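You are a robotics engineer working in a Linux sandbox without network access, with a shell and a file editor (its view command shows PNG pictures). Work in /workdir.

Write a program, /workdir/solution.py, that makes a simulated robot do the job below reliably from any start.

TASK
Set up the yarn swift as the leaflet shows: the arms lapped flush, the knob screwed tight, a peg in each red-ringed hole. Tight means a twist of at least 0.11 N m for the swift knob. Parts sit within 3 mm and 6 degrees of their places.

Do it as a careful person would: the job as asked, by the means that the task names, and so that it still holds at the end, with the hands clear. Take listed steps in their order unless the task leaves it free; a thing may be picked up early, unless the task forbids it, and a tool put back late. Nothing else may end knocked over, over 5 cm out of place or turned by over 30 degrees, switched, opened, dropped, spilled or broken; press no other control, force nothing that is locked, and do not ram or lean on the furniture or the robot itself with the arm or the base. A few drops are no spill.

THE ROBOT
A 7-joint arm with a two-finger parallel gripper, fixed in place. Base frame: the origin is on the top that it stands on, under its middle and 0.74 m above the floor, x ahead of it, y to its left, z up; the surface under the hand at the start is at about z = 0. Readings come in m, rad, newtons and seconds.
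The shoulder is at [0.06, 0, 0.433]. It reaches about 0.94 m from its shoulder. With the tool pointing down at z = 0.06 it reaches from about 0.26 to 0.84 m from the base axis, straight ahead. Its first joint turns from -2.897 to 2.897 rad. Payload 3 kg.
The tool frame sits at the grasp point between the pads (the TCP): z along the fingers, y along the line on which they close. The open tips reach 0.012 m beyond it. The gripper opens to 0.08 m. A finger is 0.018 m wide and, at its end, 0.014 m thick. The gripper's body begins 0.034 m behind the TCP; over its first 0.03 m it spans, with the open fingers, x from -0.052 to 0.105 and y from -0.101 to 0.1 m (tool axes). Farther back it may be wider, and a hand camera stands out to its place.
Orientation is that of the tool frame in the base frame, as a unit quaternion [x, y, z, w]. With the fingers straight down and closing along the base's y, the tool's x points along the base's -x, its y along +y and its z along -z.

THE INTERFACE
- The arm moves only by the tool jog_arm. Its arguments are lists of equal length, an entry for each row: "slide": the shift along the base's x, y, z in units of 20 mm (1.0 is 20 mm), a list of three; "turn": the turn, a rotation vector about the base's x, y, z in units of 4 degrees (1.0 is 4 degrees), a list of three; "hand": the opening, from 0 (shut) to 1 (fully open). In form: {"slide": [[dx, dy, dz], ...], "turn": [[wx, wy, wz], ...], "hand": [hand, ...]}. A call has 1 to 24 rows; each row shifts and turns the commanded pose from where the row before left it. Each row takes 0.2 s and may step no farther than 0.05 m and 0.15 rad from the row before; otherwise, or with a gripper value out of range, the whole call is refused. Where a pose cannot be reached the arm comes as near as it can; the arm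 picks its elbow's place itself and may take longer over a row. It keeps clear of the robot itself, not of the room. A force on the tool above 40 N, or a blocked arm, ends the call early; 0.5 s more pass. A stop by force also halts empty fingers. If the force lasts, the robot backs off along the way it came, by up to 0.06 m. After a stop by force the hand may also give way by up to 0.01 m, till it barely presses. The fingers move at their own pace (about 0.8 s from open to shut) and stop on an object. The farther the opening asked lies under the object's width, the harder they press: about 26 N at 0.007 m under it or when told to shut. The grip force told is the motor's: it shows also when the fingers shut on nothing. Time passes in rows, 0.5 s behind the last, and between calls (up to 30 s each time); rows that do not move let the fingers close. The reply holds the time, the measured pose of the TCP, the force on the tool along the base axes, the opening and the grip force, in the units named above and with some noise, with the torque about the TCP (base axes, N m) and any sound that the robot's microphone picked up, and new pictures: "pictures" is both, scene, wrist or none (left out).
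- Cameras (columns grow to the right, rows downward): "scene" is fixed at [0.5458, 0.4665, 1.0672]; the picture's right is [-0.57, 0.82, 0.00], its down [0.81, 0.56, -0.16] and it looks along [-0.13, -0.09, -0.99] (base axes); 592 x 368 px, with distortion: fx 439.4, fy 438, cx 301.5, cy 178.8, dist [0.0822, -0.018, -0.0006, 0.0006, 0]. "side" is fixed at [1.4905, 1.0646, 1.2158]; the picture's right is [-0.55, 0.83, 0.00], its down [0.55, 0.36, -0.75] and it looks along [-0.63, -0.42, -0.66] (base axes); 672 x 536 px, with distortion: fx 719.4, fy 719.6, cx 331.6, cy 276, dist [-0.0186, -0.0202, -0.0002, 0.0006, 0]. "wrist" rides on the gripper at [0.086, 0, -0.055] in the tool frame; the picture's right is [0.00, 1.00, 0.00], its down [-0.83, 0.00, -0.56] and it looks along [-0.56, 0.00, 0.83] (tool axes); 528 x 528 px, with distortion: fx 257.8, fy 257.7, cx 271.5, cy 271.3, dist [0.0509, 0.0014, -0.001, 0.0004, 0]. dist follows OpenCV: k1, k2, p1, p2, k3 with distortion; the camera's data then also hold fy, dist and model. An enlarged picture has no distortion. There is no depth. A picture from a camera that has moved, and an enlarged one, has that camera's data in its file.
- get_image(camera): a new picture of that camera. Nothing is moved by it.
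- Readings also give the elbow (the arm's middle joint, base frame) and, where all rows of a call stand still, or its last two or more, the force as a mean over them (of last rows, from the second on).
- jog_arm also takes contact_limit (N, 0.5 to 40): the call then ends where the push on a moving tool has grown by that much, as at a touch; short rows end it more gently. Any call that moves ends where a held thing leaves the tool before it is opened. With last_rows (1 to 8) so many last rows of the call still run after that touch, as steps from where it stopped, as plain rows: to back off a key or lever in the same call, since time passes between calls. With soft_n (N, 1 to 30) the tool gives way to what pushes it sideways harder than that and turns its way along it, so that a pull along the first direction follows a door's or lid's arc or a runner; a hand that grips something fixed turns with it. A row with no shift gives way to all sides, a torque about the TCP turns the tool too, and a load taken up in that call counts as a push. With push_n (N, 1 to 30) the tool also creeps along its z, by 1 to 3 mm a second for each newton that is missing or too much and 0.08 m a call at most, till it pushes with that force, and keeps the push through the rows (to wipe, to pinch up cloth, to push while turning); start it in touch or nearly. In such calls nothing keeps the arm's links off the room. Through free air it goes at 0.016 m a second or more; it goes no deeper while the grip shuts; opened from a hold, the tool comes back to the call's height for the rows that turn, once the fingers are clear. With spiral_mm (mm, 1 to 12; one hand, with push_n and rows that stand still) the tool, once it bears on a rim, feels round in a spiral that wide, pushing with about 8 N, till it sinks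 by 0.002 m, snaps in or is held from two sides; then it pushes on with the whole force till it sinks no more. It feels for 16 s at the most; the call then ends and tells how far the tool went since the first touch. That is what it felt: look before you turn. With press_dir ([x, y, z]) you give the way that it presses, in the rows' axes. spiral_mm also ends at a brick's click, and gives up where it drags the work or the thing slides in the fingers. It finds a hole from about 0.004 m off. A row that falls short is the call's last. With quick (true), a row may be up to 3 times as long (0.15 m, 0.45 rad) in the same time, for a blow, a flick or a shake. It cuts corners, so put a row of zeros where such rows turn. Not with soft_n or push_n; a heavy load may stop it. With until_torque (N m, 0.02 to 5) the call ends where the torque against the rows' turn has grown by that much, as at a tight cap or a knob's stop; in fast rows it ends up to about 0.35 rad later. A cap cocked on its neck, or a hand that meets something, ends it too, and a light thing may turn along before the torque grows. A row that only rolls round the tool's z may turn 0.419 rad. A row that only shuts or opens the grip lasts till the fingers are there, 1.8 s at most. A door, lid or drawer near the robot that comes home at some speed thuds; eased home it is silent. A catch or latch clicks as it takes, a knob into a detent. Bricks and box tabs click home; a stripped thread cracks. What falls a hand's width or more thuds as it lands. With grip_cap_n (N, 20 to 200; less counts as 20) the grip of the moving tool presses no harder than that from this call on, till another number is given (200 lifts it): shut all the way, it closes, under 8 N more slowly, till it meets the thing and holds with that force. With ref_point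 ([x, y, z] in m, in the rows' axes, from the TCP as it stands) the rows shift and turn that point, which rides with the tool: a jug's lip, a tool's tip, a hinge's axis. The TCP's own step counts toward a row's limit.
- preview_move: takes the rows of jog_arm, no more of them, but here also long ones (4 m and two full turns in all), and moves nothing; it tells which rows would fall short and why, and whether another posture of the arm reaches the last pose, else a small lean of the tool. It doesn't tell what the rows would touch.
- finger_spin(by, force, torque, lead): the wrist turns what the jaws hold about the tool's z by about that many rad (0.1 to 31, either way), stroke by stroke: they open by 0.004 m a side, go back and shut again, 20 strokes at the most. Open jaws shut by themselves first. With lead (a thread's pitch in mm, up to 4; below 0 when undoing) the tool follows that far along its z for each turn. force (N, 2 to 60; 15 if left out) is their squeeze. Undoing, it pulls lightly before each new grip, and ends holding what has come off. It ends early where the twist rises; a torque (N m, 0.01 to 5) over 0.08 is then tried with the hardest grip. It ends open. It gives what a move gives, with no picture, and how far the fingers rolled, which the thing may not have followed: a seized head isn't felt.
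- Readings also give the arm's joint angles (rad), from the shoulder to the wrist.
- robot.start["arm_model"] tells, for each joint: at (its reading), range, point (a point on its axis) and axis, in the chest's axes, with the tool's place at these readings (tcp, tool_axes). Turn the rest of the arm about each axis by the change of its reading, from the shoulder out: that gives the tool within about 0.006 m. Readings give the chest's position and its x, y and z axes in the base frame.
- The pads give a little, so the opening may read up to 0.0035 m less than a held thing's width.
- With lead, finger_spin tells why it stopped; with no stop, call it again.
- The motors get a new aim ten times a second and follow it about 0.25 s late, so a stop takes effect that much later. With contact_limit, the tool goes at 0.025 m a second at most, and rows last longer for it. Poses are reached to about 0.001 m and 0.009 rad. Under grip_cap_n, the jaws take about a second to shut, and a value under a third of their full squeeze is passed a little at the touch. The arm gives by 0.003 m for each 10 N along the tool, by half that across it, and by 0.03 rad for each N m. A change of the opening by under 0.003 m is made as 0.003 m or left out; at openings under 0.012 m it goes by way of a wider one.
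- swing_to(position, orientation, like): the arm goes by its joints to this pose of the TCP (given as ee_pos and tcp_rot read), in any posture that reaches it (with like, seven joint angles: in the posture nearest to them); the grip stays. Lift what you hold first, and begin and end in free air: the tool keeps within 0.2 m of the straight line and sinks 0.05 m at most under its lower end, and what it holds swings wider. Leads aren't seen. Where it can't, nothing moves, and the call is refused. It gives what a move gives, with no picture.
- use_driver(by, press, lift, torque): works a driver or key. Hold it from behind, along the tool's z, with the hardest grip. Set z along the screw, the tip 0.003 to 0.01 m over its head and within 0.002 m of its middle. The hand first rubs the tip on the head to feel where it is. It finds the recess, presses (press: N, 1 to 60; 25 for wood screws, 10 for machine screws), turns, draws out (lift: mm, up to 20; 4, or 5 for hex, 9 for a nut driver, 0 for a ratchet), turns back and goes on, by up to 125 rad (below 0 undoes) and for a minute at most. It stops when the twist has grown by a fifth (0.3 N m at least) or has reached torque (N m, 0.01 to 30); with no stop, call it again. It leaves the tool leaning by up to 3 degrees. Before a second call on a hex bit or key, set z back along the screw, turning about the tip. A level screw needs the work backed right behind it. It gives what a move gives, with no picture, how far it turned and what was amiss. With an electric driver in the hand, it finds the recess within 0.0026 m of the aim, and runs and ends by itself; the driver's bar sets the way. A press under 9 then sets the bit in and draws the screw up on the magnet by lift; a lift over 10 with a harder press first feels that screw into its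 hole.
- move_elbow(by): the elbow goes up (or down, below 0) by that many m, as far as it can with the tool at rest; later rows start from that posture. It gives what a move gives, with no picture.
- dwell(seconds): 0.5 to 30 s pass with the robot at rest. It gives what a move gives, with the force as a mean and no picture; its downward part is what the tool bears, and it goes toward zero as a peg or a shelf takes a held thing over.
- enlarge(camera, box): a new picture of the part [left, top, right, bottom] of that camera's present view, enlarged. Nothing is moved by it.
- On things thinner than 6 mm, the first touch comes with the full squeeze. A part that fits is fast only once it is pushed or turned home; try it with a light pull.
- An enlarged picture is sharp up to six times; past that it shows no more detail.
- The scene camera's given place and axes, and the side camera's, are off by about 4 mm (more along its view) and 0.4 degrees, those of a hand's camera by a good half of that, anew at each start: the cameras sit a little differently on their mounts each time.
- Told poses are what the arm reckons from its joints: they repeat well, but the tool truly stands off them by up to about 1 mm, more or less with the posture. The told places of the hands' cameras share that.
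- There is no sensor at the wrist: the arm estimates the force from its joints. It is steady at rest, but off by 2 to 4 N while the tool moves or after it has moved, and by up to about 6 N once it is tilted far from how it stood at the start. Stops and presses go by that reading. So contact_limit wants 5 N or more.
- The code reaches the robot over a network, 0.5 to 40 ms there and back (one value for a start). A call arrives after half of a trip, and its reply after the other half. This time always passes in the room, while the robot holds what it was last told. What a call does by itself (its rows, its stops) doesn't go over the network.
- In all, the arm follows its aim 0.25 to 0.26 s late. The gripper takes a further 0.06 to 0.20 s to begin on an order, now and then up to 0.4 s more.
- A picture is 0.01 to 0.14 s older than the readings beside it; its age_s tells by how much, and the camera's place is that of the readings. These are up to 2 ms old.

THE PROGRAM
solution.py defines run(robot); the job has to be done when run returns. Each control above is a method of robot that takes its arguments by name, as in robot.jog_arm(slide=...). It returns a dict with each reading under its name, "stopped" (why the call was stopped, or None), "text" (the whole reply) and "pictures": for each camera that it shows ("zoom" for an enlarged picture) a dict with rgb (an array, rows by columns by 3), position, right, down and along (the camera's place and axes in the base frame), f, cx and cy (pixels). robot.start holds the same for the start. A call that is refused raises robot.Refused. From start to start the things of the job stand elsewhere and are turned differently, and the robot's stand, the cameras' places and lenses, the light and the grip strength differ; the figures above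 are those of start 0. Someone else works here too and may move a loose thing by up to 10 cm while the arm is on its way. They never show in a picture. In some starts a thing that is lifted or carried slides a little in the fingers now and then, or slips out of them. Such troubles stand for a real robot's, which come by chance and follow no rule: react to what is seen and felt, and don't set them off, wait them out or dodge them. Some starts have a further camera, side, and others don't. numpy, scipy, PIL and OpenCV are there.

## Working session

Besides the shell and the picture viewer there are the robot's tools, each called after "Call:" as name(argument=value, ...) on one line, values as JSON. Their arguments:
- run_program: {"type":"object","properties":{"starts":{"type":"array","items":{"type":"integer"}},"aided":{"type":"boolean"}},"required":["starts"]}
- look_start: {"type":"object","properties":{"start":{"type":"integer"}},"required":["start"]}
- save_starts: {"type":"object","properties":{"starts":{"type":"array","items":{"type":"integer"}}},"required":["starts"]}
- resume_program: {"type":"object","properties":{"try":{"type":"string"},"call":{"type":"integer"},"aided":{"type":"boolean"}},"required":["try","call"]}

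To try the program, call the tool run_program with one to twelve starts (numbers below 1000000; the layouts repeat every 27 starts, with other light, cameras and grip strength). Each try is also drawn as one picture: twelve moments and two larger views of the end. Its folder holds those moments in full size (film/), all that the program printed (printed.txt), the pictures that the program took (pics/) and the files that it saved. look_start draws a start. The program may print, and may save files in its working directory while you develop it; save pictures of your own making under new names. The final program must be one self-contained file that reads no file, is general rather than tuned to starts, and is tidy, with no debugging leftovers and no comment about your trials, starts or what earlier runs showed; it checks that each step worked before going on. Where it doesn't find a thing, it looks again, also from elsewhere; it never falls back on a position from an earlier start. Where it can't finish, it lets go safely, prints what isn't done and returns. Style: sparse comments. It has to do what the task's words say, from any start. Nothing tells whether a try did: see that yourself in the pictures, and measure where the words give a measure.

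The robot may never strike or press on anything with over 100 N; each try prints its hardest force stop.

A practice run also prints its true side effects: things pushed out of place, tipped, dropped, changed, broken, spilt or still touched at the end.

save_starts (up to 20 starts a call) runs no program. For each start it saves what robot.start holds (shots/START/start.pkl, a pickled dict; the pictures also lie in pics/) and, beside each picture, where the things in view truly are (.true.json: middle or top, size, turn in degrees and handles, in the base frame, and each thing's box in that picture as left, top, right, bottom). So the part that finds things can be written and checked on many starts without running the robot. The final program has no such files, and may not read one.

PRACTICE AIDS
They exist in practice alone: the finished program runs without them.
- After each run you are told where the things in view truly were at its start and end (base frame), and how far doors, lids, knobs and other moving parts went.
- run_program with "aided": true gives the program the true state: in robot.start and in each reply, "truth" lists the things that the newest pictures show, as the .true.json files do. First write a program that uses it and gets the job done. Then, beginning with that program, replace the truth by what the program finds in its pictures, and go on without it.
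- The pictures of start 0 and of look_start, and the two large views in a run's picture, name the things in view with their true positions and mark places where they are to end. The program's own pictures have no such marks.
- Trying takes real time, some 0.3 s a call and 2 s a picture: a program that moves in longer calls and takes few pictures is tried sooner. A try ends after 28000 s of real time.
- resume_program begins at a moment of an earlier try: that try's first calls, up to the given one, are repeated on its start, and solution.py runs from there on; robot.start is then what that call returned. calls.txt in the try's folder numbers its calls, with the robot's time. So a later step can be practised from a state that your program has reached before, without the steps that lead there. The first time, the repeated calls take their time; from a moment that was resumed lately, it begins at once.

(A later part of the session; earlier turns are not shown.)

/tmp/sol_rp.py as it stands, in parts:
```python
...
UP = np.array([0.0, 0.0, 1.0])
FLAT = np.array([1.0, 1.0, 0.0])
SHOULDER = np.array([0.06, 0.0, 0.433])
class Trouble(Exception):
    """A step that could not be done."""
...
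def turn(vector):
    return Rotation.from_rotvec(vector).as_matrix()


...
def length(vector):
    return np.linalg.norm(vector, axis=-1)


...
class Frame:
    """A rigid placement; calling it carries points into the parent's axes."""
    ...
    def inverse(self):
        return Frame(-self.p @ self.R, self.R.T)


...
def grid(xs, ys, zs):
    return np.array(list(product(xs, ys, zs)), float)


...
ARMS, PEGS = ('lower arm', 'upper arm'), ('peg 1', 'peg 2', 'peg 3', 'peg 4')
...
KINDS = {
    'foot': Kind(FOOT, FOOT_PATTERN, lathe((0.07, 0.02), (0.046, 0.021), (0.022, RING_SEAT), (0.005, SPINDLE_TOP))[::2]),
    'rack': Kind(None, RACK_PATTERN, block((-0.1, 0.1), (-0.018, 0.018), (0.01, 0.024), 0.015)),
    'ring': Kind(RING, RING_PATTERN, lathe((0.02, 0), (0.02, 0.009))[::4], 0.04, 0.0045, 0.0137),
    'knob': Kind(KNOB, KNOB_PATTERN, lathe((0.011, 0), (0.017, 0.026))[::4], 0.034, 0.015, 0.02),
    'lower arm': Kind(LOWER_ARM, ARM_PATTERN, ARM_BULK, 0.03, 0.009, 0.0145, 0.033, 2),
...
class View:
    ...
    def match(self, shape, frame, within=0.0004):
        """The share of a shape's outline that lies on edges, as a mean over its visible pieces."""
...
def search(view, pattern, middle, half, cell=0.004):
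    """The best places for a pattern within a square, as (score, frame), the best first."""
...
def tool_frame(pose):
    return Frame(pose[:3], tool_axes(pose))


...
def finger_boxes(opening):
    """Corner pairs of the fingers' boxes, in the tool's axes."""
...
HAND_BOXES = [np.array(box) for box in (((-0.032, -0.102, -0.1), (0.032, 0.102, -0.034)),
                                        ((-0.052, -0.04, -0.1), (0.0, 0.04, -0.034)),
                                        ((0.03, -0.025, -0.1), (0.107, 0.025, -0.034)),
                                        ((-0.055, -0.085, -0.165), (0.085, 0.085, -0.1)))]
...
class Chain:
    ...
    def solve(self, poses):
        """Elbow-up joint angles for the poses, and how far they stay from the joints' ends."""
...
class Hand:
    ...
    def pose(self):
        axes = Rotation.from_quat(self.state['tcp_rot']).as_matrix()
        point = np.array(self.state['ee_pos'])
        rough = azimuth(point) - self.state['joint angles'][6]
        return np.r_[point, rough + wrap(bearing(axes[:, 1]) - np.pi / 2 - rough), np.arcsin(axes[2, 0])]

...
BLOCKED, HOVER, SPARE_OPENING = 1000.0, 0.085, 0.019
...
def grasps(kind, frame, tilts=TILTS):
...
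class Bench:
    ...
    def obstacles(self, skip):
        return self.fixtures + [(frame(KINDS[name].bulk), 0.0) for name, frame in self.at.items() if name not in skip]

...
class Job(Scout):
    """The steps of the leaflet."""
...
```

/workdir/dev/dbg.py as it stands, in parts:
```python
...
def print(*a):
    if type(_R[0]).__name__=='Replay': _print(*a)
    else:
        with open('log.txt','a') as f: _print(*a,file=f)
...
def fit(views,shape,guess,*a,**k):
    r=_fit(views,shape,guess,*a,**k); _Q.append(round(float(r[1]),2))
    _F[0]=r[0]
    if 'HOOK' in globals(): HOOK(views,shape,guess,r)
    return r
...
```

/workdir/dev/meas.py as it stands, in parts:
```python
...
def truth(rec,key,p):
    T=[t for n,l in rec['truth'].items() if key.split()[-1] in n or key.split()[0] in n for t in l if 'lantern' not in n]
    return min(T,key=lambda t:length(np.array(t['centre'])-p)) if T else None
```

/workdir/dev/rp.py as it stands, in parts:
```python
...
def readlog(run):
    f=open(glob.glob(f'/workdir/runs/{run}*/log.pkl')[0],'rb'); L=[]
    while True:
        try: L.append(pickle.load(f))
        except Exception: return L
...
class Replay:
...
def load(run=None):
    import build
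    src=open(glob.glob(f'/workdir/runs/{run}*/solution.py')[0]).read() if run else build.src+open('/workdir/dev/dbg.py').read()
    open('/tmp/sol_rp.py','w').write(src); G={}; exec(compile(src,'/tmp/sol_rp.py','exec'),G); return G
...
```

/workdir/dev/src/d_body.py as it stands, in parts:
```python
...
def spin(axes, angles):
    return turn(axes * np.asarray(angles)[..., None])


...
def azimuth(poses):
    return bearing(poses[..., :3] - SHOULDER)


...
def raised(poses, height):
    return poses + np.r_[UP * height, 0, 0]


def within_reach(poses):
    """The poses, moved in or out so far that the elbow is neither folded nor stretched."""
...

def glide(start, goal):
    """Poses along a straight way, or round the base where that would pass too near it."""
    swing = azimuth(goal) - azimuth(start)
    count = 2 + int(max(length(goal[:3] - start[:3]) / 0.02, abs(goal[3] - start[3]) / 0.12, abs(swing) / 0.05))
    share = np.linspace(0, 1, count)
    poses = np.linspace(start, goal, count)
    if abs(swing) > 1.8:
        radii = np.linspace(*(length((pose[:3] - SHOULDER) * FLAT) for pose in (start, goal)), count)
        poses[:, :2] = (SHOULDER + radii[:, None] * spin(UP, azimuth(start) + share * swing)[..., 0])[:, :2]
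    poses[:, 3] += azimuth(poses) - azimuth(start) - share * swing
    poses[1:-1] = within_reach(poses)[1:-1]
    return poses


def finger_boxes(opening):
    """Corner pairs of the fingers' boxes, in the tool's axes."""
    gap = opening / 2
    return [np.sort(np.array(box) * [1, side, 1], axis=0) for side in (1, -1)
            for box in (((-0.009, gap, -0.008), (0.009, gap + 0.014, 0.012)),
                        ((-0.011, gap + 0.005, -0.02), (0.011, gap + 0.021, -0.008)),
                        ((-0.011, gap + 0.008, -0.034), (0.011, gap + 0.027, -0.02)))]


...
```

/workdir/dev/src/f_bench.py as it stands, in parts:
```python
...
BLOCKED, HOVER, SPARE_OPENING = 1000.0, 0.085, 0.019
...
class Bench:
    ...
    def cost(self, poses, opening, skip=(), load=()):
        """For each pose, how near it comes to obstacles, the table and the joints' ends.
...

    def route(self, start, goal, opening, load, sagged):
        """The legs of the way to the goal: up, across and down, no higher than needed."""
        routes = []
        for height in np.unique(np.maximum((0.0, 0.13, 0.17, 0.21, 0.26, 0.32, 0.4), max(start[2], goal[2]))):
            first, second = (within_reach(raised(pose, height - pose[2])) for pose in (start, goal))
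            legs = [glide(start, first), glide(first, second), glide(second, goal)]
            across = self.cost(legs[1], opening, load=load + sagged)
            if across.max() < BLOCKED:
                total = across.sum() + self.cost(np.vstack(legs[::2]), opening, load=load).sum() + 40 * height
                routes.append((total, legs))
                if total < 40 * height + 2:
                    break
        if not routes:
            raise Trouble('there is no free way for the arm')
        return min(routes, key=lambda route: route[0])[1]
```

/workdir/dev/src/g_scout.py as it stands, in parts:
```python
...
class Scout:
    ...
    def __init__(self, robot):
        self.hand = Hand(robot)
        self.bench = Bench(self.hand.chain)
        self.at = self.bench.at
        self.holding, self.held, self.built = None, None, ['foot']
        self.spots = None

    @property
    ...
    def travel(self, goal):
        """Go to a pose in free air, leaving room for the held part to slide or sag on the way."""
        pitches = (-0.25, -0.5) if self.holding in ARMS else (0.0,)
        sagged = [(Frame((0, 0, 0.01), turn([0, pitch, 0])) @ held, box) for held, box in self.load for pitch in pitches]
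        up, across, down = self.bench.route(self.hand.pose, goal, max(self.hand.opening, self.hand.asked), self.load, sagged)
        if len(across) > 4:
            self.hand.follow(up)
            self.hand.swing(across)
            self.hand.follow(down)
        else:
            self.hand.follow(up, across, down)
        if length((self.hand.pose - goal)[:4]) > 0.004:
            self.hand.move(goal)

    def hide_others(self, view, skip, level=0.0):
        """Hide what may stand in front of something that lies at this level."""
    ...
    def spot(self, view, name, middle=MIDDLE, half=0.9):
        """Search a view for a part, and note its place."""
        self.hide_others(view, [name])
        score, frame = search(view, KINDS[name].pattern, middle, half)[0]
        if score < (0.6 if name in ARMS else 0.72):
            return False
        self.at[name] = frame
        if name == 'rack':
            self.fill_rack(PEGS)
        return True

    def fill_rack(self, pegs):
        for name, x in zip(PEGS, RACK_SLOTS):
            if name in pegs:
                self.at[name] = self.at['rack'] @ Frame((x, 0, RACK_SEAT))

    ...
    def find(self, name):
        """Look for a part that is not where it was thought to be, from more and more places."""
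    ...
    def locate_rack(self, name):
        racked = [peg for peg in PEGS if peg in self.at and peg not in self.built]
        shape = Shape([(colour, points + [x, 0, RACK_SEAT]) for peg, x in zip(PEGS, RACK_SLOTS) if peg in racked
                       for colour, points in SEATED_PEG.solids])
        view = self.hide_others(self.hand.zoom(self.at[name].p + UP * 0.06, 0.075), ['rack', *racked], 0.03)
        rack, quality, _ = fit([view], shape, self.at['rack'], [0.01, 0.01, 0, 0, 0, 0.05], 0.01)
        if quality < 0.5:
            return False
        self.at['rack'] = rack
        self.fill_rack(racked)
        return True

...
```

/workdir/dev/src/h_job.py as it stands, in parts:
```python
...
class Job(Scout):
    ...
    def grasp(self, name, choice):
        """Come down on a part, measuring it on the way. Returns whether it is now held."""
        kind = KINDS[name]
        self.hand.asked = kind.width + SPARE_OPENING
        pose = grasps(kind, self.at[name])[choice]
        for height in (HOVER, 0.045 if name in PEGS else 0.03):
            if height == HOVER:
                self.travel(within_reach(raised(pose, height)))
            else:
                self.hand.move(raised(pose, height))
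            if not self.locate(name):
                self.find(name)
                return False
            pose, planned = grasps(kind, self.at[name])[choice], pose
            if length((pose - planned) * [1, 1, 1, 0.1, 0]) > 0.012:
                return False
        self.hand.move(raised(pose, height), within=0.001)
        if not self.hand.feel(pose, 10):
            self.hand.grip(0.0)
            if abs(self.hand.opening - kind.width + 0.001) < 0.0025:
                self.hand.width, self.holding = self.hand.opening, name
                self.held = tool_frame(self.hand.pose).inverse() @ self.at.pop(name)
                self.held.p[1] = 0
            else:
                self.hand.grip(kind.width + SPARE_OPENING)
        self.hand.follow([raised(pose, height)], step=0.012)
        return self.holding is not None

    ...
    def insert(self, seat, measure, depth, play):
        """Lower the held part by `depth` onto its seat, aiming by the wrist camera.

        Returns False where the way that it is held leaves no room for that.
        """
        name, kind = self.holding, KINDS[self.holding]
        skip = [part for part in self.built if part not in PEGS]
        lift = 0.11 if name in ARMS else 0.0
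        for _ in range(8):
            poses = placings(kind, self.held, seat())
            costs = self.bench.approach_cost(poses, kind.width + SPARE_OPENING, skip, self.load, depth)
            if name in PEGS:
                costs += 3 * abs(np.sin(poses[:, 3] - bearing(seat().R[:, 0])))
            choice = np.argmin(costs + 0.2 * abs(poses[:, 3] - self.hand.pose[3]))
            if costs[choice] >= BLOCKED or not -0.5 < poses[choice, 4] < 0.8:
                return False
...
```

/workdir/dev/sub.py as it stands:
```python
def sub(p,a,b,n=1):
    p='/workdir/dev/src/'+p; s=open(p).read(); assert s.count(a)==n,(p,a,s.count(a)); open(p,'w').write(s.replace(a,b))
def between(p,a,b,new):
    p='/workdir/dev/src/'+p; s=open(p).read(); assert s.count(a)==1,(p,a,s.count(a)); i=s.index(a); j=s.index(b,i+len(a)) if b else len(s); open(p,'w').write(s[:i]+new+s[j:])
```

```bash
cd /workdir/dev; cat > p.py <<'E'
from sub import *
between('d_body.py',"def glide(","def finger_boxes",'''def glide(start, goal, bulge=None):
    """Poses along a straight way or, with a bulge, along an arc round the base."""
    swing = azimuth(goal) - azimuth(start)
    count = 2 + int(max(length(goal[:3] - start[:3]) / 0.02, abs(goal[3] - start[3]) / 0.12, abs(swing) / 0.05))
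    share = np.linspace(0, 1, count)
    poses = np.linspace(start, goal, count)
    if bulge is not None:
        radii = np.linspace(*(length((pose[:3] - SHOULDER) * FLAT) for pose in (start, goal)), count)
        radii += bulge * np.sin(np.pi * share)
        poses[:, :2] = (SHOULDER + radii[:, None] * spin(UP, azimuth(start) + share * swing)[..., 0])[:, :2]
    poses[:, 3] += azimuth(poses) - azimuth(start) - share * swing
    poses[1:-1] = within_reach(poses)[1:-1]
    return poses


''')
between('f_bench.py',"    def route(self",None,'''    def route(self, start, goal, opening, load, sagged):
        """The legs of the way to the goal: up, across and down, no higher than needed."""
        swing, best = abs(azimuth(goal) - azimuth(start)), (np.inf, None)
        bulges = [None] * bool(swing < 1.5) + [0.0, 0.1, -0.1] * bool(swing > 0.3)
        lowest, climb = max(start[2], goal[2]), 100 if load else 30
        for height in np.unique(np.maximum((0.0, 0.11, 0.14, 0.17, 0.21, 0.26, 0.32, 0.4), lowest)):
            first, second = (within_reach(raised(pose, height - pose[2])) for pose in (start, goal))
            up, down = glide(start, first), glide(second, goal)
            for extra, bulge in enumerate(bulges):
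                total = climb * (height - lowest) + extra
                if total < best[0]:
                    across = glide(first, second, bulge)
                    costs = self.cost(across, opening, load=load + sagged)
                    if costs.max() < BLOCKED:
                        total += costs.sum() + self.cost(np.vstack([up, down]), opening, load=load).sum()
                        best = min(best, (total, (up, across, down)), key=lambda route: route[0])
        if best[1] is None:
            raise Trouble('there is no free way for the arm')
        return best[1]
''')
sub('g_scout.py',"""        pitches = (-0.25, -0.5) if self.holding in ARMS else (0.0,)
        sagged = [(Frame((0, 0, 0.01), turn([0, pitch, 0])) @ held, box) for held, box in self.load for pitch in pitches]
""","""        sag = Frame((0, 0, 0.01), turn([0, -0.2 * (self.holding in ARMS), 0]))
        sagged = [(sag @ held, box) for held, box in self.load]
""")
sub('h_job.py',"lift = 0.11 if name in ARMS","lift = 0.02 if name in ARMS")
sub('h_job.py',"""                self.find(name)
                return False
            pose, planned""","""                self.find('rack' if name in PEGS else name)
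                return False
            pose, planned""")
sub('g_scout.py',"""            self.fill_rack(PEGS)
""","""            self.fill_rack(self.racked)
""")
sub('g_scout.py',"        self.spots = None\n","        self.racked, self.spots = list(PEGS), None\n")
sub('g_scout.py',"        self.hide_others(view, [name])\n        score","        self.hide_others(view, [name] + self.racked * (name == 'rack'))\n        score")
sub('g_scout.py',"        racked = [peg for peg in PEGS if peg in self.at and peg not in self.built]\n","        racked = self.racked\n")
sub('g_scout.py',"rack, quality, _ = fit([view], shape, self.at['rack'], [0.01, 0.01, 0, 0, 0, 0.05], 0.01)","""rack, quality, _ = max((fit([view], shape, self.at['rack'] @ Frame(shift), [0.01, 0.01, 0, 0, 0, 0.05], 0.008)
                                for shift in grid([0, -0.008, 0.008], [0, -0.008, 0.008], [0])), key=lambda result: result[1])""")
sub('h_job.py',"                self.held.p[1] = 0\n","                self.held.p[1] = 0\n                self.racked = [peg for peg in self.racked if peg != name]\n")
E
python3 p.py; python3 build.py dbg.py; cat > st.py <<'E'
import sys,glob,re
for a in sys.argv[1:]:
  for d in sorted(glob.glob(f'/workdir/runs/{a}*')):
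    try: T=open(d+'/log.txt').read().split('\n')
    except Exception: continue
    o=[]; cur=''
    for l in T:
        m=re.search(r"> (pick|find|find_swift|drag|put_down|recover|flip|topple|turn_cross)\[(.*?)\] #(\d+)",l)
        if m and m[1]=='pick': cur=m[2].strip("'"); first=None; o.append(f'|{cur}#{m[3]}')
        elif m: o.append(f"{m[1]}({m[2].strip(chr(39))})#{m[3]}")
        m=re.search(r"measure_held\[\] #(\d+) -> (\w+) \[(.*?)\] up \[(.*?)\] q\[(.*?)\]",l)
        if m:
            n=len(m[5].split(','))
            if n>1 or m[2]=='False': o.append(f'SLID#{m[1]}{"" if m[2]=="True" else "!"}[{" ".join(m[3].split())};{m[4].split()[0]}]')
        m=re.search(r"#(\d+) MOVED (.*?) \[.*\] \[(.*)\]",l)
        if m and float(m[3].split(',')[2])<(.02 if 'foot' not in m[2] else 1): o.append(f'MOVED({m[2]})#{m[1]}')
        m=re.search(r"#(\d+) t\S+ (\w+) (\[.*?\]).*left the tool",l)
        if m: o.append(f'DROP#{m[1]}{m[3]}')
        m=re.search(r"(locate|measure_foot|measure_cross|confirm)\[.*?\] #(\d+) -> False",l)
        if m: o.append(f'no-{m[1]}#{m[2]}')
        if 'out of reach' in l or 'cannot reach' in l: o.append('REACH'+l.split()[0])
        if l.startswith('<run_path>') or re.match(r'\w*Error',l) or l.startswith('calls') or l.startswith('Not done'): o.append(l.replace('<run_path>.',''))
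    print(d.split('/')[-1],' '.join(o)[:900])
E
python3 st.py 017
```

```text
1316 lines
017_start1 |ring#38 |lower arm#74 |upper arm#115 DROP#133[0.3073, -0.2221, 0.2597] Dropped: a part slipped out of the fingers calls 141 t 167.4 cpu 13
017_start2 find(rack)#10 |ring#70 |lower arm#104 |upper arm#147 drag(upper arm)#147 |knob#204 |peg 1#242 |peg 2#278 |peg 3#314 |peg 4#351 calls 391 t 621.1 cpu 25
017_start3 MOVED(swift foot)#19 find(foot)#41 |ring#76 |lower arm#113 |upper arm#156 |knob#201 |peg 1#237 no-locate#246 find(peg 1)#246 AttributeError: 'NoneType' object has no attribute 'terms' calls 251 t 447.4 cpu 19
017_start4 |ring#39 |lower arm#75 |upper arm#117 drag(upper arm)#117 no-locate#140 find(upper arm)#140 drag(upper arm)#143 |knob#203 MOVED(swift knob)#210 no-locate#212 find(knob)#212 Trouble: there is no room to grasp the knob calls 218 t 265.8 cpu 18
017_start6 |ring#41 |lower arm#74 |upper arm#117 |knob#161 |peg 1#199 |peg 4#234 |peg 2#269 |peg 3#305 calls 344 t 557.4 cpu 24
017_start8 Trouble: there is no free way for the arm calls 11 t 9.0 cpu 3
```

Call:
run_program(starts=[8,9,10,11,12,13,14,15,16,17], aided=true)

```text
start 8: the program ran to its end; ended at 111 s after 91 calls; force stops 0; side effects: none; picture: runs/018_start8/film.png
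truly, at the start (base frame, m): swift foot middle [0.414, -0.325, 0.041], turned 50.0 degrees; thrust ring middle [0.222, -0.241, 0.005], turned 48.0 degrees; swift arm middle [0.331, -0.572, 0.009], turned 17.0 degrees; swift arm middle [0.317, -0.696, 0.009], turned 175.0 degrees; yarn peg middle [0.3, -0.107, 0.057], turned 90.0 degrees; yarn peg middle [0.3, -0.062, 0.057], turned 90.0 degrees; yarn peg middle [0.3, -0.017, 0.057], turned 90.0 degrees; yarn peg middle [0.3, 0.028, 0.057], turned 90.0 degrees; swift knob middle [0.252, 0.082, 0.014], turned -42.0 degrees; lantern cane middle [0.455, 0.22, 0.047], turned 90.0 degrees; lantern cane middle [0.417, 0.22, 0.047], turned 90.0 degrees; lantern cane middle [0.379, 0.22, 0.047], turned 90.0 degrees; lantern cane middle [0.303, 0.22, 0.047], turned 90.0 degrees; lantern cane middle [0.265, 0.22, 0.047], turned 90.0 degrees; lantern ring middle [0.42, 0.35, 0.007], turned 90.0 degrees; knurled nut middle [0.28, 0.31, 0.009], turned 90.0 degrees
truly, at the end (base frame, m): swift foot middle [0.414, -0.325, 0.041], turned 50.0 degrees; thrust ring middle [0.414, -0.326, 0.045], turned 57.0 degrees; swift arm middle [0.331, -0.572, 0.009], turned 17.0 degrees; swift arm middle [0.317, -0.696, 0.009], turned 175.0 degrees; yarn peg middle [0.3, -0.107, 0.057], turned 90.0 degrees; yarn peg middle [0.3, -0.062, 0.057], turned 90.0 degrees; yarn peg middle [0.3, -0.017, 0.057], turned 90.0 degrees; yarn peg middle [0.3, 0.028, 0.057], turned 90.0 degrees; swift knob middle [0.252, 0.082, 0.014], turned -42.0 degrees; leaflet middle [-0.018, -0.451, 0.133], turned 94.0 degrees
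Trouble('there is no room to grasp the knob')

start 9: the program ran to its end; ended at 535 s after 334 calls; force stops 0; side effects: none; picture: runs/018_start9/film.png
truly, at the start (base frame, m): 
truly, at the end (base frame, m): swift foot middle [0.483, -0.074, 0.041], turned 93.0 degrees; thrust ring middle [0.483, -0.074, 0.045], turned 60.0 degrees; swift arm middle [0.483, -0.074, 0.058], turned -173.0 degrees; swift arm middle [0.483, -0.074, 0.058], turned -83.0 degrees; yarn peg middle [0.344, -0.091, 0.1], turned -174.0 degrees; yarn peg middle [0.622, -0.057, 0.1], turned -172.0 degrees; yarn peg middle [0.308, 0.138, 0.009], turned -129.0 degrees; yarn peg middle [0.228, 0.125, 0.057], turned 135.0 degrees; swift knob middle [0.483, -0.074, 0.082], turned 176.0 degrees; lantern cane middle [0.148, 0.317, 0.047], turned 135.0 degrees; lantern cane middle [0.121, 0.291, 0.047], turned 135.0 degrees; lantern cane middle [0.175, 0.344, 0.047], turned 135.0 degrees; lantern cane middle [0.094, 0.264, 0.047], turned 135.0 degrees; lantern cane middle [0.202, 0.371, 0.047], turned 135.0 degrees; lantern cane middle [0.067, 0.237, 0.047], turned 135.0 degrees
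Dropped('a part slipped out of the fingers')

start 10: the program ran to its end; ended at 77 s after 66 calls; force stops 0; side effects: none; picture: runs/018_start10/film.png
truly, at the start (base frame, m): 
truly, at the end (base frame, m): 
Trouble('there is no room to grasp the knob')

start 11: the program ran to its end; ended at 120 s after 112 calls; force stops 0; side effects: none; picture: runs/018_start11/film.png
truly, at the start (base frame, m): swift foot middle [0.364, -0.175, 0.041], turned 112.0 degrees; thrust ring middle [0.67, 0.014, 0.005], turned 3.0 degrees; swift arm middle [0.144, -0.276, 0.009], turned -38.0 degrees; swift arm middle [0.255, -0.273, 0.009], turned 133.0 degrees; yarn peg middle [0.631, 0.136, 0.057], turned 45.0 degrees; yarn peg middle [0.663, 0.168, 0.057], turned 45.0 degrees; yarn peg middle [0.695, 0.2, 0.057], turned 45.0 degrees; yarn peg middle [0.726, 0.232, 0.057], turned 45.0 degrees; swift knob middle [0.816, 0.115, 0.014], turned 17.0 degrees
truly, at the end (base frame, m): swift foot middle [0.364, -0.175, 0.041], turned 112.0 degrees; thrust ring middle [0.67, 0.014, 0.005], turned 3.0 degrees; swift arm middle [0.144, -0.276, 0.009], turned -38.0 degrees; swift arm middle [0.255, -0.273, 0.009], turned 133.0 degrees; yarn peg middle [0.631, 0.136, 0.057], turned 45.0 degrees; yarn peg middle [0.663, 0.168, 0.057], turned 45.0 degrees; yarn peg middle [0.695, 0.2, 0.057], turned 45.0 degrees; yarn peg middle [0.726, 0.232, 0.057], turned 45.0 degrees; swift knob middle [0.816, 0.115, 0.014], turned 17.0 degrees
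Trouble('the upper arm is nowhere to be seen')

start 12: the program ran to its end; ended at 550 s after 346 calls; force stops 0; side effects: none; picture: runs/018_start12/film.png
truly, at the start (base frame, m): swift foot middle [0.597, -0.101, 0.041], turned 39.0 degrees; thrust ring middle [0.472, 0.121, 0.005], turned 31.0 degrees; swift arm middle [0.387, -0.144, 0.009], turned 112.0 degrees; swift arm middle [0.227, -0.277, 0.009], turned 149.0 degrees; yarn peg middle [0.631, 0.136, 0.057], turned 45.0 degrees; yarn peg middle [0.663, 0.168, 0.057], turned 45.0 degrees; yarn peg middle [0.695, 0.2, 0.057], turned 45.0 degrees; yarn peg middle [0.727, 0.232, 0.057], turned 45.0 degrees; swift knob middle [0.776, 0.096, 0.014], turned -151.0 degrees; leaflet middle [0.309, 0.248, 0.133], turned 56.0 degrees; potted geranium middle [0.113, 0.537, 0.11], turned -45.0 degrees
truly, at the end (base frame, m): swift foot middle [0.596, -0.101, 0.041], turned 39.0 degrees; thrust ring middle [0.597, -0.102, 0.045], turned 30.0 degrees; swift arm middle [0.596, -0.102, 0.058], turned -151.0 degrees; swift arm middle [0.596, -0.102, 0.058], turned 119.0 degrees; yarn peg middle [0.474, -0.17, 0.1], turned 30.0 degrees; yarn peg middle [0.718, -0.034, 0.1], turned 30.0 degrees; yarn peg middle [0.664, -0.224, 0.1], turned 120.0 degrees; yarn peg middle [0.528, 0.021, 0.1], turned 42.0 degrees; swift knob middle [0.596, -0.101, 0.082], turned -145.0 degrees

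start 13: the program ran to its end; ended at 86 s after 71 calls; force stops 1, the hardest at 40 N; side effects: none; picture: runs/018_start13/film.png
truly, at the start (base frame, m): swift foot middle [0.439, -0.394, 0.041], turned 131.0 degrees; thrust ring middle [0.282, -0.1, 0.005], turned -110.0 degrees; swift arm middle [0.38, -0.657, 0.009], turned -16.0 degrees; swift arm middle [0.273, -0.797, 0.009], turned -176.0 degrees; yarn peg middle [0.35, -0.257, 0.057], turned 90.0 degrees; yarn peg middle [0.35, -0.212, 0.057], turned 90.0 degrees; yarn peg middle [0.35, -0.167, 0.057], turned 90.0 degrees; yarn peg middle [0.35, -0.122, 0.057], turned 90.0 degrees; swift knob middle [0.469, -0.091, 0.014], turned -160.0 degrees; leaflet middle [0.054, -0.455, 0.133], turned 90.0 degrees
truly, at the end (base frame, m): swift foot middle [0.495, -0.394, 0.041], turned 131.0 degrees; thrust ring middle [0.282, -0.1, 0.005], turned -110.0 degrees; swift arm middle [0.38, -0.657, 0.009], turned -16.0 degrees; swift arm middle [0.273, -0.797, 0.009], turned -176.0 degrees; yarn peg middle [0.35, -0.257, 0.057], turned 90.0 degrees; yarn peg middle [0.35, -0.212, 0.057], turned 90.0 degrees; yarn peg middle [0.35, -0.167, 0.057], turned 90.0 degrees; yarn peg middle [0.35, -0.123, 0.057], turned 89.0 degrees; swift knob middle [0.469, -0.091, 0.014], turned -160.0 degrees; lantern cane middle [0.315, 0.07, 0.047], turned 90.0 degrees; lantern cane middle [0.353, 0.07, 0.047], turned 90.0 degrees; lantern cane middle [0.391, 0.07, 0.047], turned 90.0 degrees; lantern cane middle [0.429, 0.07, 0.047], turned 90.0 degrees; lantern cane middle [0.467, 0.07, 0.047], turned 90.0 degrees; knurled nut middle [0.33, 0.16, 0.009], turned 90.0 degrees; lantern cane middle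 [0.505, 0.07, 0.047], turned 90.0 degrees
Trouble('the arm was stopped: stopped in row 5: the force on the tool passed its limit at 40 N (the readings are from after the stop); the commanded pose is now the measured one')

start 14: the program ran to its end; ended at 623 s after 398 calls; force stops 0; side effects: none; picture: runs/018_start14/film.png
truly, at the start (base frame, m): swift foot middle [0.268, 0.365, 0.041], turned -158.0 degrees; thrust ring middle [0.409, 0.386, 0.005], turned 68.0 degrees; swift arm middle [0.297, 0.171, 0.009], turned -171.0 degrees; swift arm middle [0.317, 0.042, 0.009], turned -174.0 degrees; yarn peg middle [0.3, 0.593, 0.057], turned 90.0 degrees; yarn peg middle [0.3, 0.638, 0.057], turned 90.0 degrees; yarn peg middle [0.3, 0.683, 0.057], turned 90.0 degrees; yarn peg middle [0.3, 0.728, 0.057], turned 90.0 degrees; swift knob middle [0.411, 0.654, 0.014], turned -90.0 degrees; leaflet middle [0.033, 0.456, 0.133], turned 89.0 degrees
truly, at the end (base frame, m): swift foot middle [0.268, 0.365, 0.041], turned -158.0 degrees; thrust ring middle [0.268, 0.364, 0.045], turned 69.0 degrees; swift arm middle [0.268, 0.364, 0.058], turned -135.0 degrees; swift arm middle [0.268, 0.364, 0.058], turned 135.0 degrees; yarn peg middle [0.169, 0.265, 0.1], turned 45.0 degrees; yarn peg middle [0.367, 0.463, 0.1], turned 45.0 degrees; yarn peg middle [0.367, 0.265, 0.1], turned 135.0 degrees; yarn peg middle [0.169, 0.463, 0.1], turned 105.0 degrees; swift knob middle [0.268, 0.365, 0.082], turned -88.0 degrees; leaflet middle [0.033, 0.456, 0.133], turned 89.0 degrees

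start 15: the program ran to its end; ended at 574 s after 360 calls; force stops 0; side effects: none; picture: runs/018_start15/film.png
truly, at the start (base frame, m): swift foot middle [0.392, 0.361, 0.041], turned -127.0 degrees; thrust ring middle [0.242, 0.419, 0.005], turned 38.0 degrees; swift arm middle [0.644, 0.345, 0.009], turned 109.0 degrees; swift arm middle [0.803, 0.275, 0.009], turned -77.0 degrees; yarn peg middle [0.207, 0.3, 0.057], turned -180.0 degrees; yarn peg middle [0.162, 0.3, 0.057], turned -180.0 degrees; yarn peg middle [0.117, 0.3, 0.057], turned -180.0 degrees; yarn peg middle [0.072, 0.3, 0.057], turned -180.0 degrees; swift knob middle [0.112, 0.382, 0.014], turned -92.0 degrees; lantern cane middle [-0.12, 0.379, 0.047], turned -180.0 degrees; lantern cane middle [-0.12, 0.417, 0.047], turned -180.0 degrees; lantern cane middle [-0.12, 0.341, 0.047], turned -180.0 degrees; lantern cane middle [-0.12, 0.455, 0.047], turned -180.0 degrees; lantern cane middle [-0.12, 0.303, 0.047], turned -180.0 degrees; lantern cane middle [-0.12, 0.265, 0.047], turned -180.0 degrees; knurled nut middle [-0.21, 0.28, 0.009], turned -180.0 degrees
truly, at the end (base frame, m): swift foot middle [0.392, 0.361, 0.041], turned -127.0 degrees; thrust ring middle [0.392, 0.361, 0.045], turned 37.0 degrees; swift arm middle [0.392, 0.36, 0.058], turned 53.0 degrees; swift arm middle [0.392, 0.361, 0.058], turned -37.0 degrees; yarn peg middle [0.308, 0.249, 0.1], turned -142.0 degrees; yarn peg middle [0.477, 0.472, 0.1], turned -157.0 degrees; yarn peg middle [0.504, 0.277, 0.1], turned 98.0 degrees; yarn peg middle [0.281, 0.445, 0.1], turned 53.0 degrees; swift knob middle [0.392, 0.361, 0.082], turned -134.0 degrees; leaflet middle [0.457, 0.048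, 0.133], turned 180.0 degrees

start 16: the program ran to its end; ended at 600 s after 374 calls; force stops 0; side effects: none; picture: runs/018_start16/film.png
truly, at the start (base frame, m): swift foot middle [0.538, -0.082, 0.041], turned -157.0 degrees; thrust ring middle [0.51, 0.091, 0.005], turned 142.0 degrees; swift arm middle [0.739, -0.226, 0.009], turned -152.0 degrees; swift arm middle [0.774, -0.386, 0.009], turned -129.0 degrees; yarn peg middle [0.43, 0.065, 0.057], turned 135.0 degrees; yarn peg middle [0.398, 0.097, 0.057], turned 135.0 degrees; yarn peg middle [0.366, 0.129, 0.057], turned 135.0 degrees; yarn peg middle [0.334, 0.161, 0.057], turned 135.0 degrees; swift knob middle [0.371, -0.014, 0.014], turned 42.0 degrees; leaflet middle [0.378, -0.318, 0.133], turned 140.0 degrees
truly, at the end (base frame, m): swift foot middle [0.537, -0.082, 0.041], turned -157.0 degrees; thrust ring middle [0.537, -0.082, 0.045], turned 127.0 degrees; swift arm middle [0.537, -0.082, 0.058], turned -165.0 degrees; swift arm middle [0.537, -0.082, 0.058], turned -75.0 degrees; yarn peg middle [0.401, -0.117, 0.1], turned -1.0 degrees; yarn peg middle [0.673, -0.047, 0.1], turned 15.0 degrees; yarn peg middle [0.573, -0.218, 0.1], turned 104.0 degrees; yarn peg middle [0.502, 0.054, 0.1], turned 134.0 degrees; swift knob middle [0.537, -0.082, 0.082], turned 43.0 degrees; leaflet middle [0.378, -0.318, 0.133], turned 140.0 degrees

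start 17: the program ran to its end; ended at 603 s after 387 calls; force stops 0; side effects: none; picture: runs/018_start17/film.png
truly, at the start (base frame, m): 
truly, at the end (base frame, m): swift foot middle [0.631, -0.003, 0.041], turned -139.0 degrees; thrust ring middle [0.632, -0.003, 0.045], turned 124.0 degrees; swift arm middle [0.63, -0.003, 0.058], turned -157.0 degrees; swift arm middle [0.631, -0.003, 0.058], turned -67.0 degrees; yarn peg middle [0.501, -0.057, 0.1], turned 23.0 degrees; yarn peg middle [0.76, 0.052, 0.1], turned 23.0 degrees; yarn peg middle [0.685, -0.132, 0.1], turned 113.0 degrees; yarn peg middle [0.576, 0.126, 0.1], turned 128.0 degrees; swift knob middle [0.631, -0.003, 0.082], turned -165.0 degrees
```

```bash
cd /workdir/dev; python3 st.py 018; cd ../runs; grep -B8 -m1 'File' 018_start13/log.txt | cut -c1-250;  head -16 018_start10/log.txt | grep -v peg; grep plan_cross 018_start{8,10}/log.txt
```

```text
018_start10 |ring#33 |knob#64 Trouble: there is no room to grasp the knob calls 66 t 74.5 cpu 6
018_start11 find(upper arm)#10 Trouble: the upper arm is nowhere to be seen calls 112 t 119.8 cpu 7
018_start12 |ring#41 |lower arm#76 |upper arm#116 |knob#161 |peg 1#200 |peg 2#234 |peg 3#269 |peg 4#304 calls 346 t 549.5 cpu 27
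018_start13 MOVED(swift foot)#10 find(foot)#32 |ring#61 Trouble: the arm was stopped: stopped in row 5: the force on the tool passed its limit at 40 N (the readings are from after the stop); the commanded pose is now the measured one calls 71 t 85.9 cpu 5
018_start14 |ring#37 |lower arm#69 SLID#95[21.5 0.1 31.5;29.7] |upper arm#111 SLID#138[30. 0.1 21.7;12.4] |knob#156 MOVED(swift knob)#167 no-locate#169 find(knob)#169 |peg 1#214 put_down()#228 |peg 1#236 |peg 2#287 |peg 3#322 |peg 4#357 calls 398 t 623.1 cpu 34
018_start15 |ring#40 |lower arm#73 |upper arm#113 drag(upper arm)#113 |knob#172 |peg 4#209 |peg 3#244 |peg 2#279 |peg 1#317 calls 360 t 573.5 cpu 30
018_start16 |ring#40 |lower arm#74 |upper arm#118 drag(upper arm)#118 no-locate#140 find(upper arm)#140 |knob#188 |peg 1#222 |peg 2#261 |peg 3#296 |peg 4#333 calls 374 t 600.1 cpu 30
018_start17 find(ring)#7 |ring#67 |lower arm#100 |upper arm#143 |knob#187 |peg 1#239 |peg 2#273 |peg 3#308 |peg 4#345 calls 387 t 603.3 cpu 29
018_start8 |ring#43 MOVED(thrust ring)#50 no-locate#52 find(ring)#52 |knob#89 Trouble: there is no room to grasp the knob calls 91 t 107.5 cpu 8
018_start9 find(rack)#7 |ring#63 |lower arm#96 |upper arm#139 SLID#165[31. -0.1 23.5;6.9] |knob#182 |peg 1#224 |peg 2#275 |peg 3#310 DROP#326[0.3306, 0.1259, 0.1698] Dropped: a part slipped out of the fingers calls 334 t 535.1 cpu 30
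   #10 MOVED swift foot [0.439, -0.394, 0.041] [0.495, -0.394, 0.041]
  > find['foot'] #32 t38.9
calibrate[] #61 ->  [-1.1719 -2.0993  3.0143] [-0.0012  0.0043  0.003 ] scene [-1.0623  1.0605  0.    ] [ 494.9 -394.9    0. ] y0.0 t[0. 0.] truth [0.495, -0.394, 0.041] y131.0 t0 q[0.19, 0.93]
> fit_ring[] #61 t74.2
 > pick['ring'] #61 t74.2
  locate['ring'] #68 -> True [ 282.  -100.5    0. ] y0.0 t[0. 0.] truth [0.282, -0.1, 0.005] y-110.0 t0 q[0.66] pose [ 0.3279 -0.1288  0.099  -0.2606  0.    ] q3 0.002
   #69 t85.9 jog_arm [0.2851, -0.1023, 0.0553] F [0.6, 0.4, -0.8] op 0.0589 stopped in row 5: the force on the tool passed its limit at 40 N (the readings are from af []  
^^
  File "solution.py", line 617, in move
 > survey[] #0 t0
survey[] #2 ->  
    foot [384. 292.   0.] y0.0 t[0. 0.]
    rack [348. 612.   0.] y90.0 t[0. 0.]
    lower arm [356.  88.   0.] y166.5 t[0. 0.]
    upper arm [364. -60.   0.] y6.0 t[0. 0.]
    ring [488. 436.   0.] y0.0 t[0. 0.]
    knob [332. 784.   0.] y0.0 t[0. 0.]
    fixtures [(316, array([0.09, 0.39, 0.12])), (171, array([0.42, 0.9 , 0.06]))] q[0.87]
 > calibrate[] #2 t1.6
calibrate[] #33 ->  [-0.004   1.0468 -2.3642] [-0.0013 -0.0012 -0.0007] scene [-0.79   -1.7208  0.    ] [383.2 290.3   0. ] y0.0 t[0. 0.] q[0.93]
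> fit_ring[] #33 t39.6
018_start8/log.txt: plan_cross[] #89 ->  82 knob 1022.5
018_start10/log.txt: plan_cross[] #64 ->  52 knob 1017.0
```

```bash
cd /workdir/dev; cat > q.py <<'E'
import cv2,glob,numpy as np,rp
ims=[]
for s in (8,10,11,13):
    L=rp.readlog(f'018_start{s}'); p=[r['pictures']['scene'] for n,k,r in L if 'scene' in r['pictures']]
    im=cv2.imdecode(p[1 if s!=13 else -1]['rgb'],1)[:,:,::-1]; ims.append(cv2.resize(np.uint8(255*(im/255)**.7),(740,460)))
rp.grid(ims,cols=2)
E
python3 q.py
```

```text
(no output)
```

View /workdir/view/r.png

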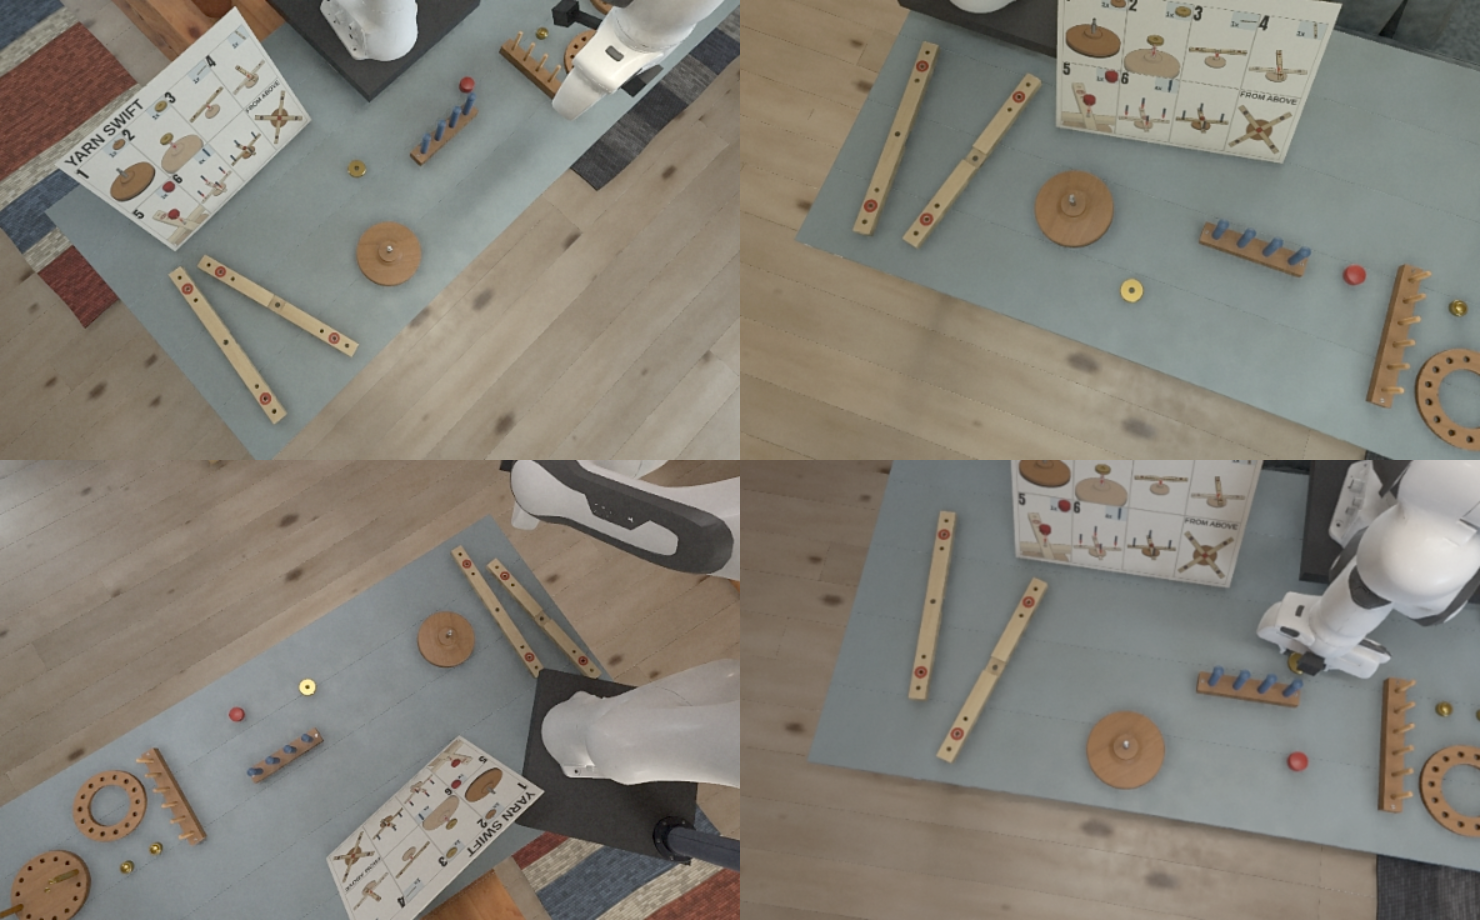

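```bash
cd /workdir/dev; cat > snap.py <<'E'
"""snap(run, n): Job of the current code, with the state that the run's own code had after call n (at next call)"""
import rp,pickle,os,io,contextlib,numpy as np,build
G=build.load(); globals().update(G)
np.set_printoptions(precision=3,suppress=True,linewidth=190)
def state(run,n):
    p=f'/tmp/snap_{run}_{n}.pkl'
    if not os.path.exists(p):
        O=rp.load(run); R=rp.Replay(run,O,n); jobs=[]; init=O['Job'].__init__
        def new(s,r): init(s,r); jobs.append(s)
        O['Job'].__init__=new; O['print']=lambda *a:0
        with contextlib.redirect_stdout(io.StringIO()):
            try: O['run'](R)
            except rp.End: pass
        j=jobs[0]; fr=lambda f:f and (f.p,f.R)
        pickle.dump(dict(start=R.start,at={k:fr(f) for k,f in j.at.items()},fix=j.bench.fixtures[2:],held=fr(j.held),holding=j.holding,built=j.built,angle=j.angle,spots=j.spots,state={k:v for k,v in j.hand.state.items() if k!='pictures'},shift=fr(j.hand.wrist_shift),scene=j.hand.scene_shift,tone=j.hand.tone,truth=R.truth),open(p,'wb'))
    return pickle.load(open(p,'rb'))
class Rb:
    def __init__(s,start): s.start=start
def snap(run,n):
    S=state(run,n); j=Job(Rb(S['start'])); j.at.update({k:Frame(*f) for k,f in S['at'].items()}); j.bench.fixtures+=S['fix']; j.held=S['held'] and Frame(*S['held'])
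    j.holding,j.built,j.angle,j.spots,j.hand.state,j.hand.wrist_shift,j.hand.scene_shift,j.hand.tone=S['holding'],S['built'],S['angle'],S['spots'],S['state'],Frame(*S['shift']),S['scene'],S['tone']
    j.racked=[p for p in PEGS if p in j.at and p not in j.built]; j.truth=S['truth']; return j
def why(j,pose,opening,skip):
    b=j.bench; out=[f'spare {b.chain.solve(pose[None])[1][0]:.2f}']; f=tool_frame(pose); boxes=HAND_BOXES+finger_boxes(opening)
    names=['stand','base']+[f'fix{k}' for k in range(len(b.fixtures)-2)]+[n for n in b.at if n not in skip]
    for n,(c,m) in zip(names,b.obstacles(skip)):
        l=f.inverse()(c); g=[length(l-np.clip(l,*x)).min()-m for x in boxes]
        if min(g)<.012: out.append(f'{n}:box{np.argmin(g)} {min(g)*1000:.0f}')
    return ' '.join(out)
E
cat > q.py <<'E'
from snap import *
for run,n,name in (('018_start8',88,'knob'),('018_start10',63,'knob'),('018_start13',62,'ring')):
    j=snap(run,n); print(run,{k:j.at[k].p for k in ('rack',name,'peg 1','peg 4')},[t['centre'] for t in j.truth.get('yarn peg',[])])
    k=KINDS[name]; P=grasps(k,j.at[name]); op=k.width+SPARE_OPENING
    C=[j.bench.cost(Q,op,[name]) for Q in (P,raised(P,.03),within_reach(raised(P,HOVER)))]
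    for i in np.argsort(np.sum(C,0)+12*abs(P[:,4]))[:4]: print('  ',P[i],[round(c[i]) for c in C],why(j,P[i],op,[name]),'|',why(j,raised(P[i],.03),op,[name]),'|',why(j,within_reach(raised(P[i],HOVER)),op,[name]))
E
python3 q.py
```

```text
018_start8 {'rack': array([ 0.2982, -0.0376,  0.    ]), 'knob': array([0.2502, 0.0904, 0.    ]), 'peg 1': array([ 0.3017, -0.1051,  0.009 ]), 'peg 4': array([0.2946, 0.0298, 0.009 ])} [[0.3, -0.107, 0.057], [0.3, -0.062, 0.057], [0.3, -0.017, 0.057], [0.3, 0.028, 0.057]]
   [ 0.2505  0.0897  0.02   -1.0472  0.15  ] [1004, 17, 0] spare -0.03 stand:box0 2 peg 4:box1 0 | spare 0.02 stand:box0 2 peg 4:box1 5 | spare 0.27
   [ 0.2509  0.0902  0.02    2.8798 -0.15  ] [1010, 14, 0] spare 0.11 fix1:box0 1 peg 3:box3 7 peg 4:box0 5 | spare 0.04 fix1:box0 1 peg 4:box0 9 | spare 0.19
   [ 0.2507  0.0898  0.02   -0.7854  0.15  ] [1017, 13, 0] spare 0.04 stand:box0 7 peg 4:box1 0 | spare 0.03 stand:box0 7 peg 4:box1 4 | spare 0.24
   [0.2514 0.0924 0.02   1.0472 0.45  ] [1036, 9, 1] spare 0.33 stand:box0 5 fix1:box3 -8 rack:box7 4 peg 4:box0 10 | spare 0.24 stand:box0 5 | spare 0.13
018_start10 {'rack': array([0.3472, 0.6103, 0.    ]), 'knob': array([0.3312, 0.7823, 0.    ]), 'peg 1': array([0.3472, 0.5428, 0.009 ]), 'peg 4': array([0.3472, 0.6778, 0.009 ])} []
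   [0.3312 0.7807 0.02   4.7124 0.3   ] [1005, 6, 2] spare -1.00 fix1:box2 -8 peg 4:box3 11 | spare 0.05 fix1:box2 6 | spare 0.04
   [ 0.3306  0.7799  0.02    1.309  -0.45  ] [1011, 8, 3] spare 0.22 rack:box2 0 peg 3:box3 0 peg 4:box3 0 | spare 0.34 rack:box2 11 peg 3:box3 9 peg 4:box3 8 | spare 0.51 peg 4:box2 9
   [ 0.33    0.7802  0.02    1.0472 -0.45  ] [1013, 10, 0] spare 0.22 rack:box2 10 peg 3:box3 0 peg 4:box3 0 | spare 0.34 peg 3:box3 2 peg 4:box0 10 | spare 0.50
   [0.33   0.7802 0.02   4.1888 0.45  ] [1031, 4, 0] spare 0.22 fix1:box2 -8 rack:box1 4 peg 3:box3 10 peg 4:box3 0 | spare 0.34 peg 4:box0 10 | spare 0.50
018_start13 {'rack': array([ 0.3509, -0.1949,  0.    ]), 'ring': array([ 0.2829, -0.1069,  0.    ]), 'peg 1': array([ 0.3509, -0.2624,  0.009 ]), 'peg 4': array([ 0.3509, -0.1274,  0.009 ])} [[0.35, -0.257, 0.057], [0.35, -0.212, 0.057], [0.35, -0.167, 0.057], [0.35, -0.122, 0.057]]
   [ 0.2829 -0.1069  0.0137 -0.2618  0.    ] [6, 4, 3] spare 0.04 peg 4:box1 10 | spare 0.09 peg 4:box1 10 | spare 0.10
   [ 0.2829 -0.1069  0.0137 -0.5236  0.    ] [6, 5, 3] spare 0.04 peg 4:box1 8 | spare 0.09 peg 4:box1 8 | spare 0.10 peg 4:box4 11
   [ 0.2815 -0.1015  0.0162  1.8326  0.45  ] [9, 4, 1] spare 0.34 rack:box8 4 | spare 0.27 | spare 0.34
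   [ 0.2829 -0.1069  0.0137 -0.      0.    ] [9, 6, 6] spare 0.04 peg 4:box1 7 | spare 0.09 peg 4:box1 7 | spare 0.10 peg 3:box7 5
```

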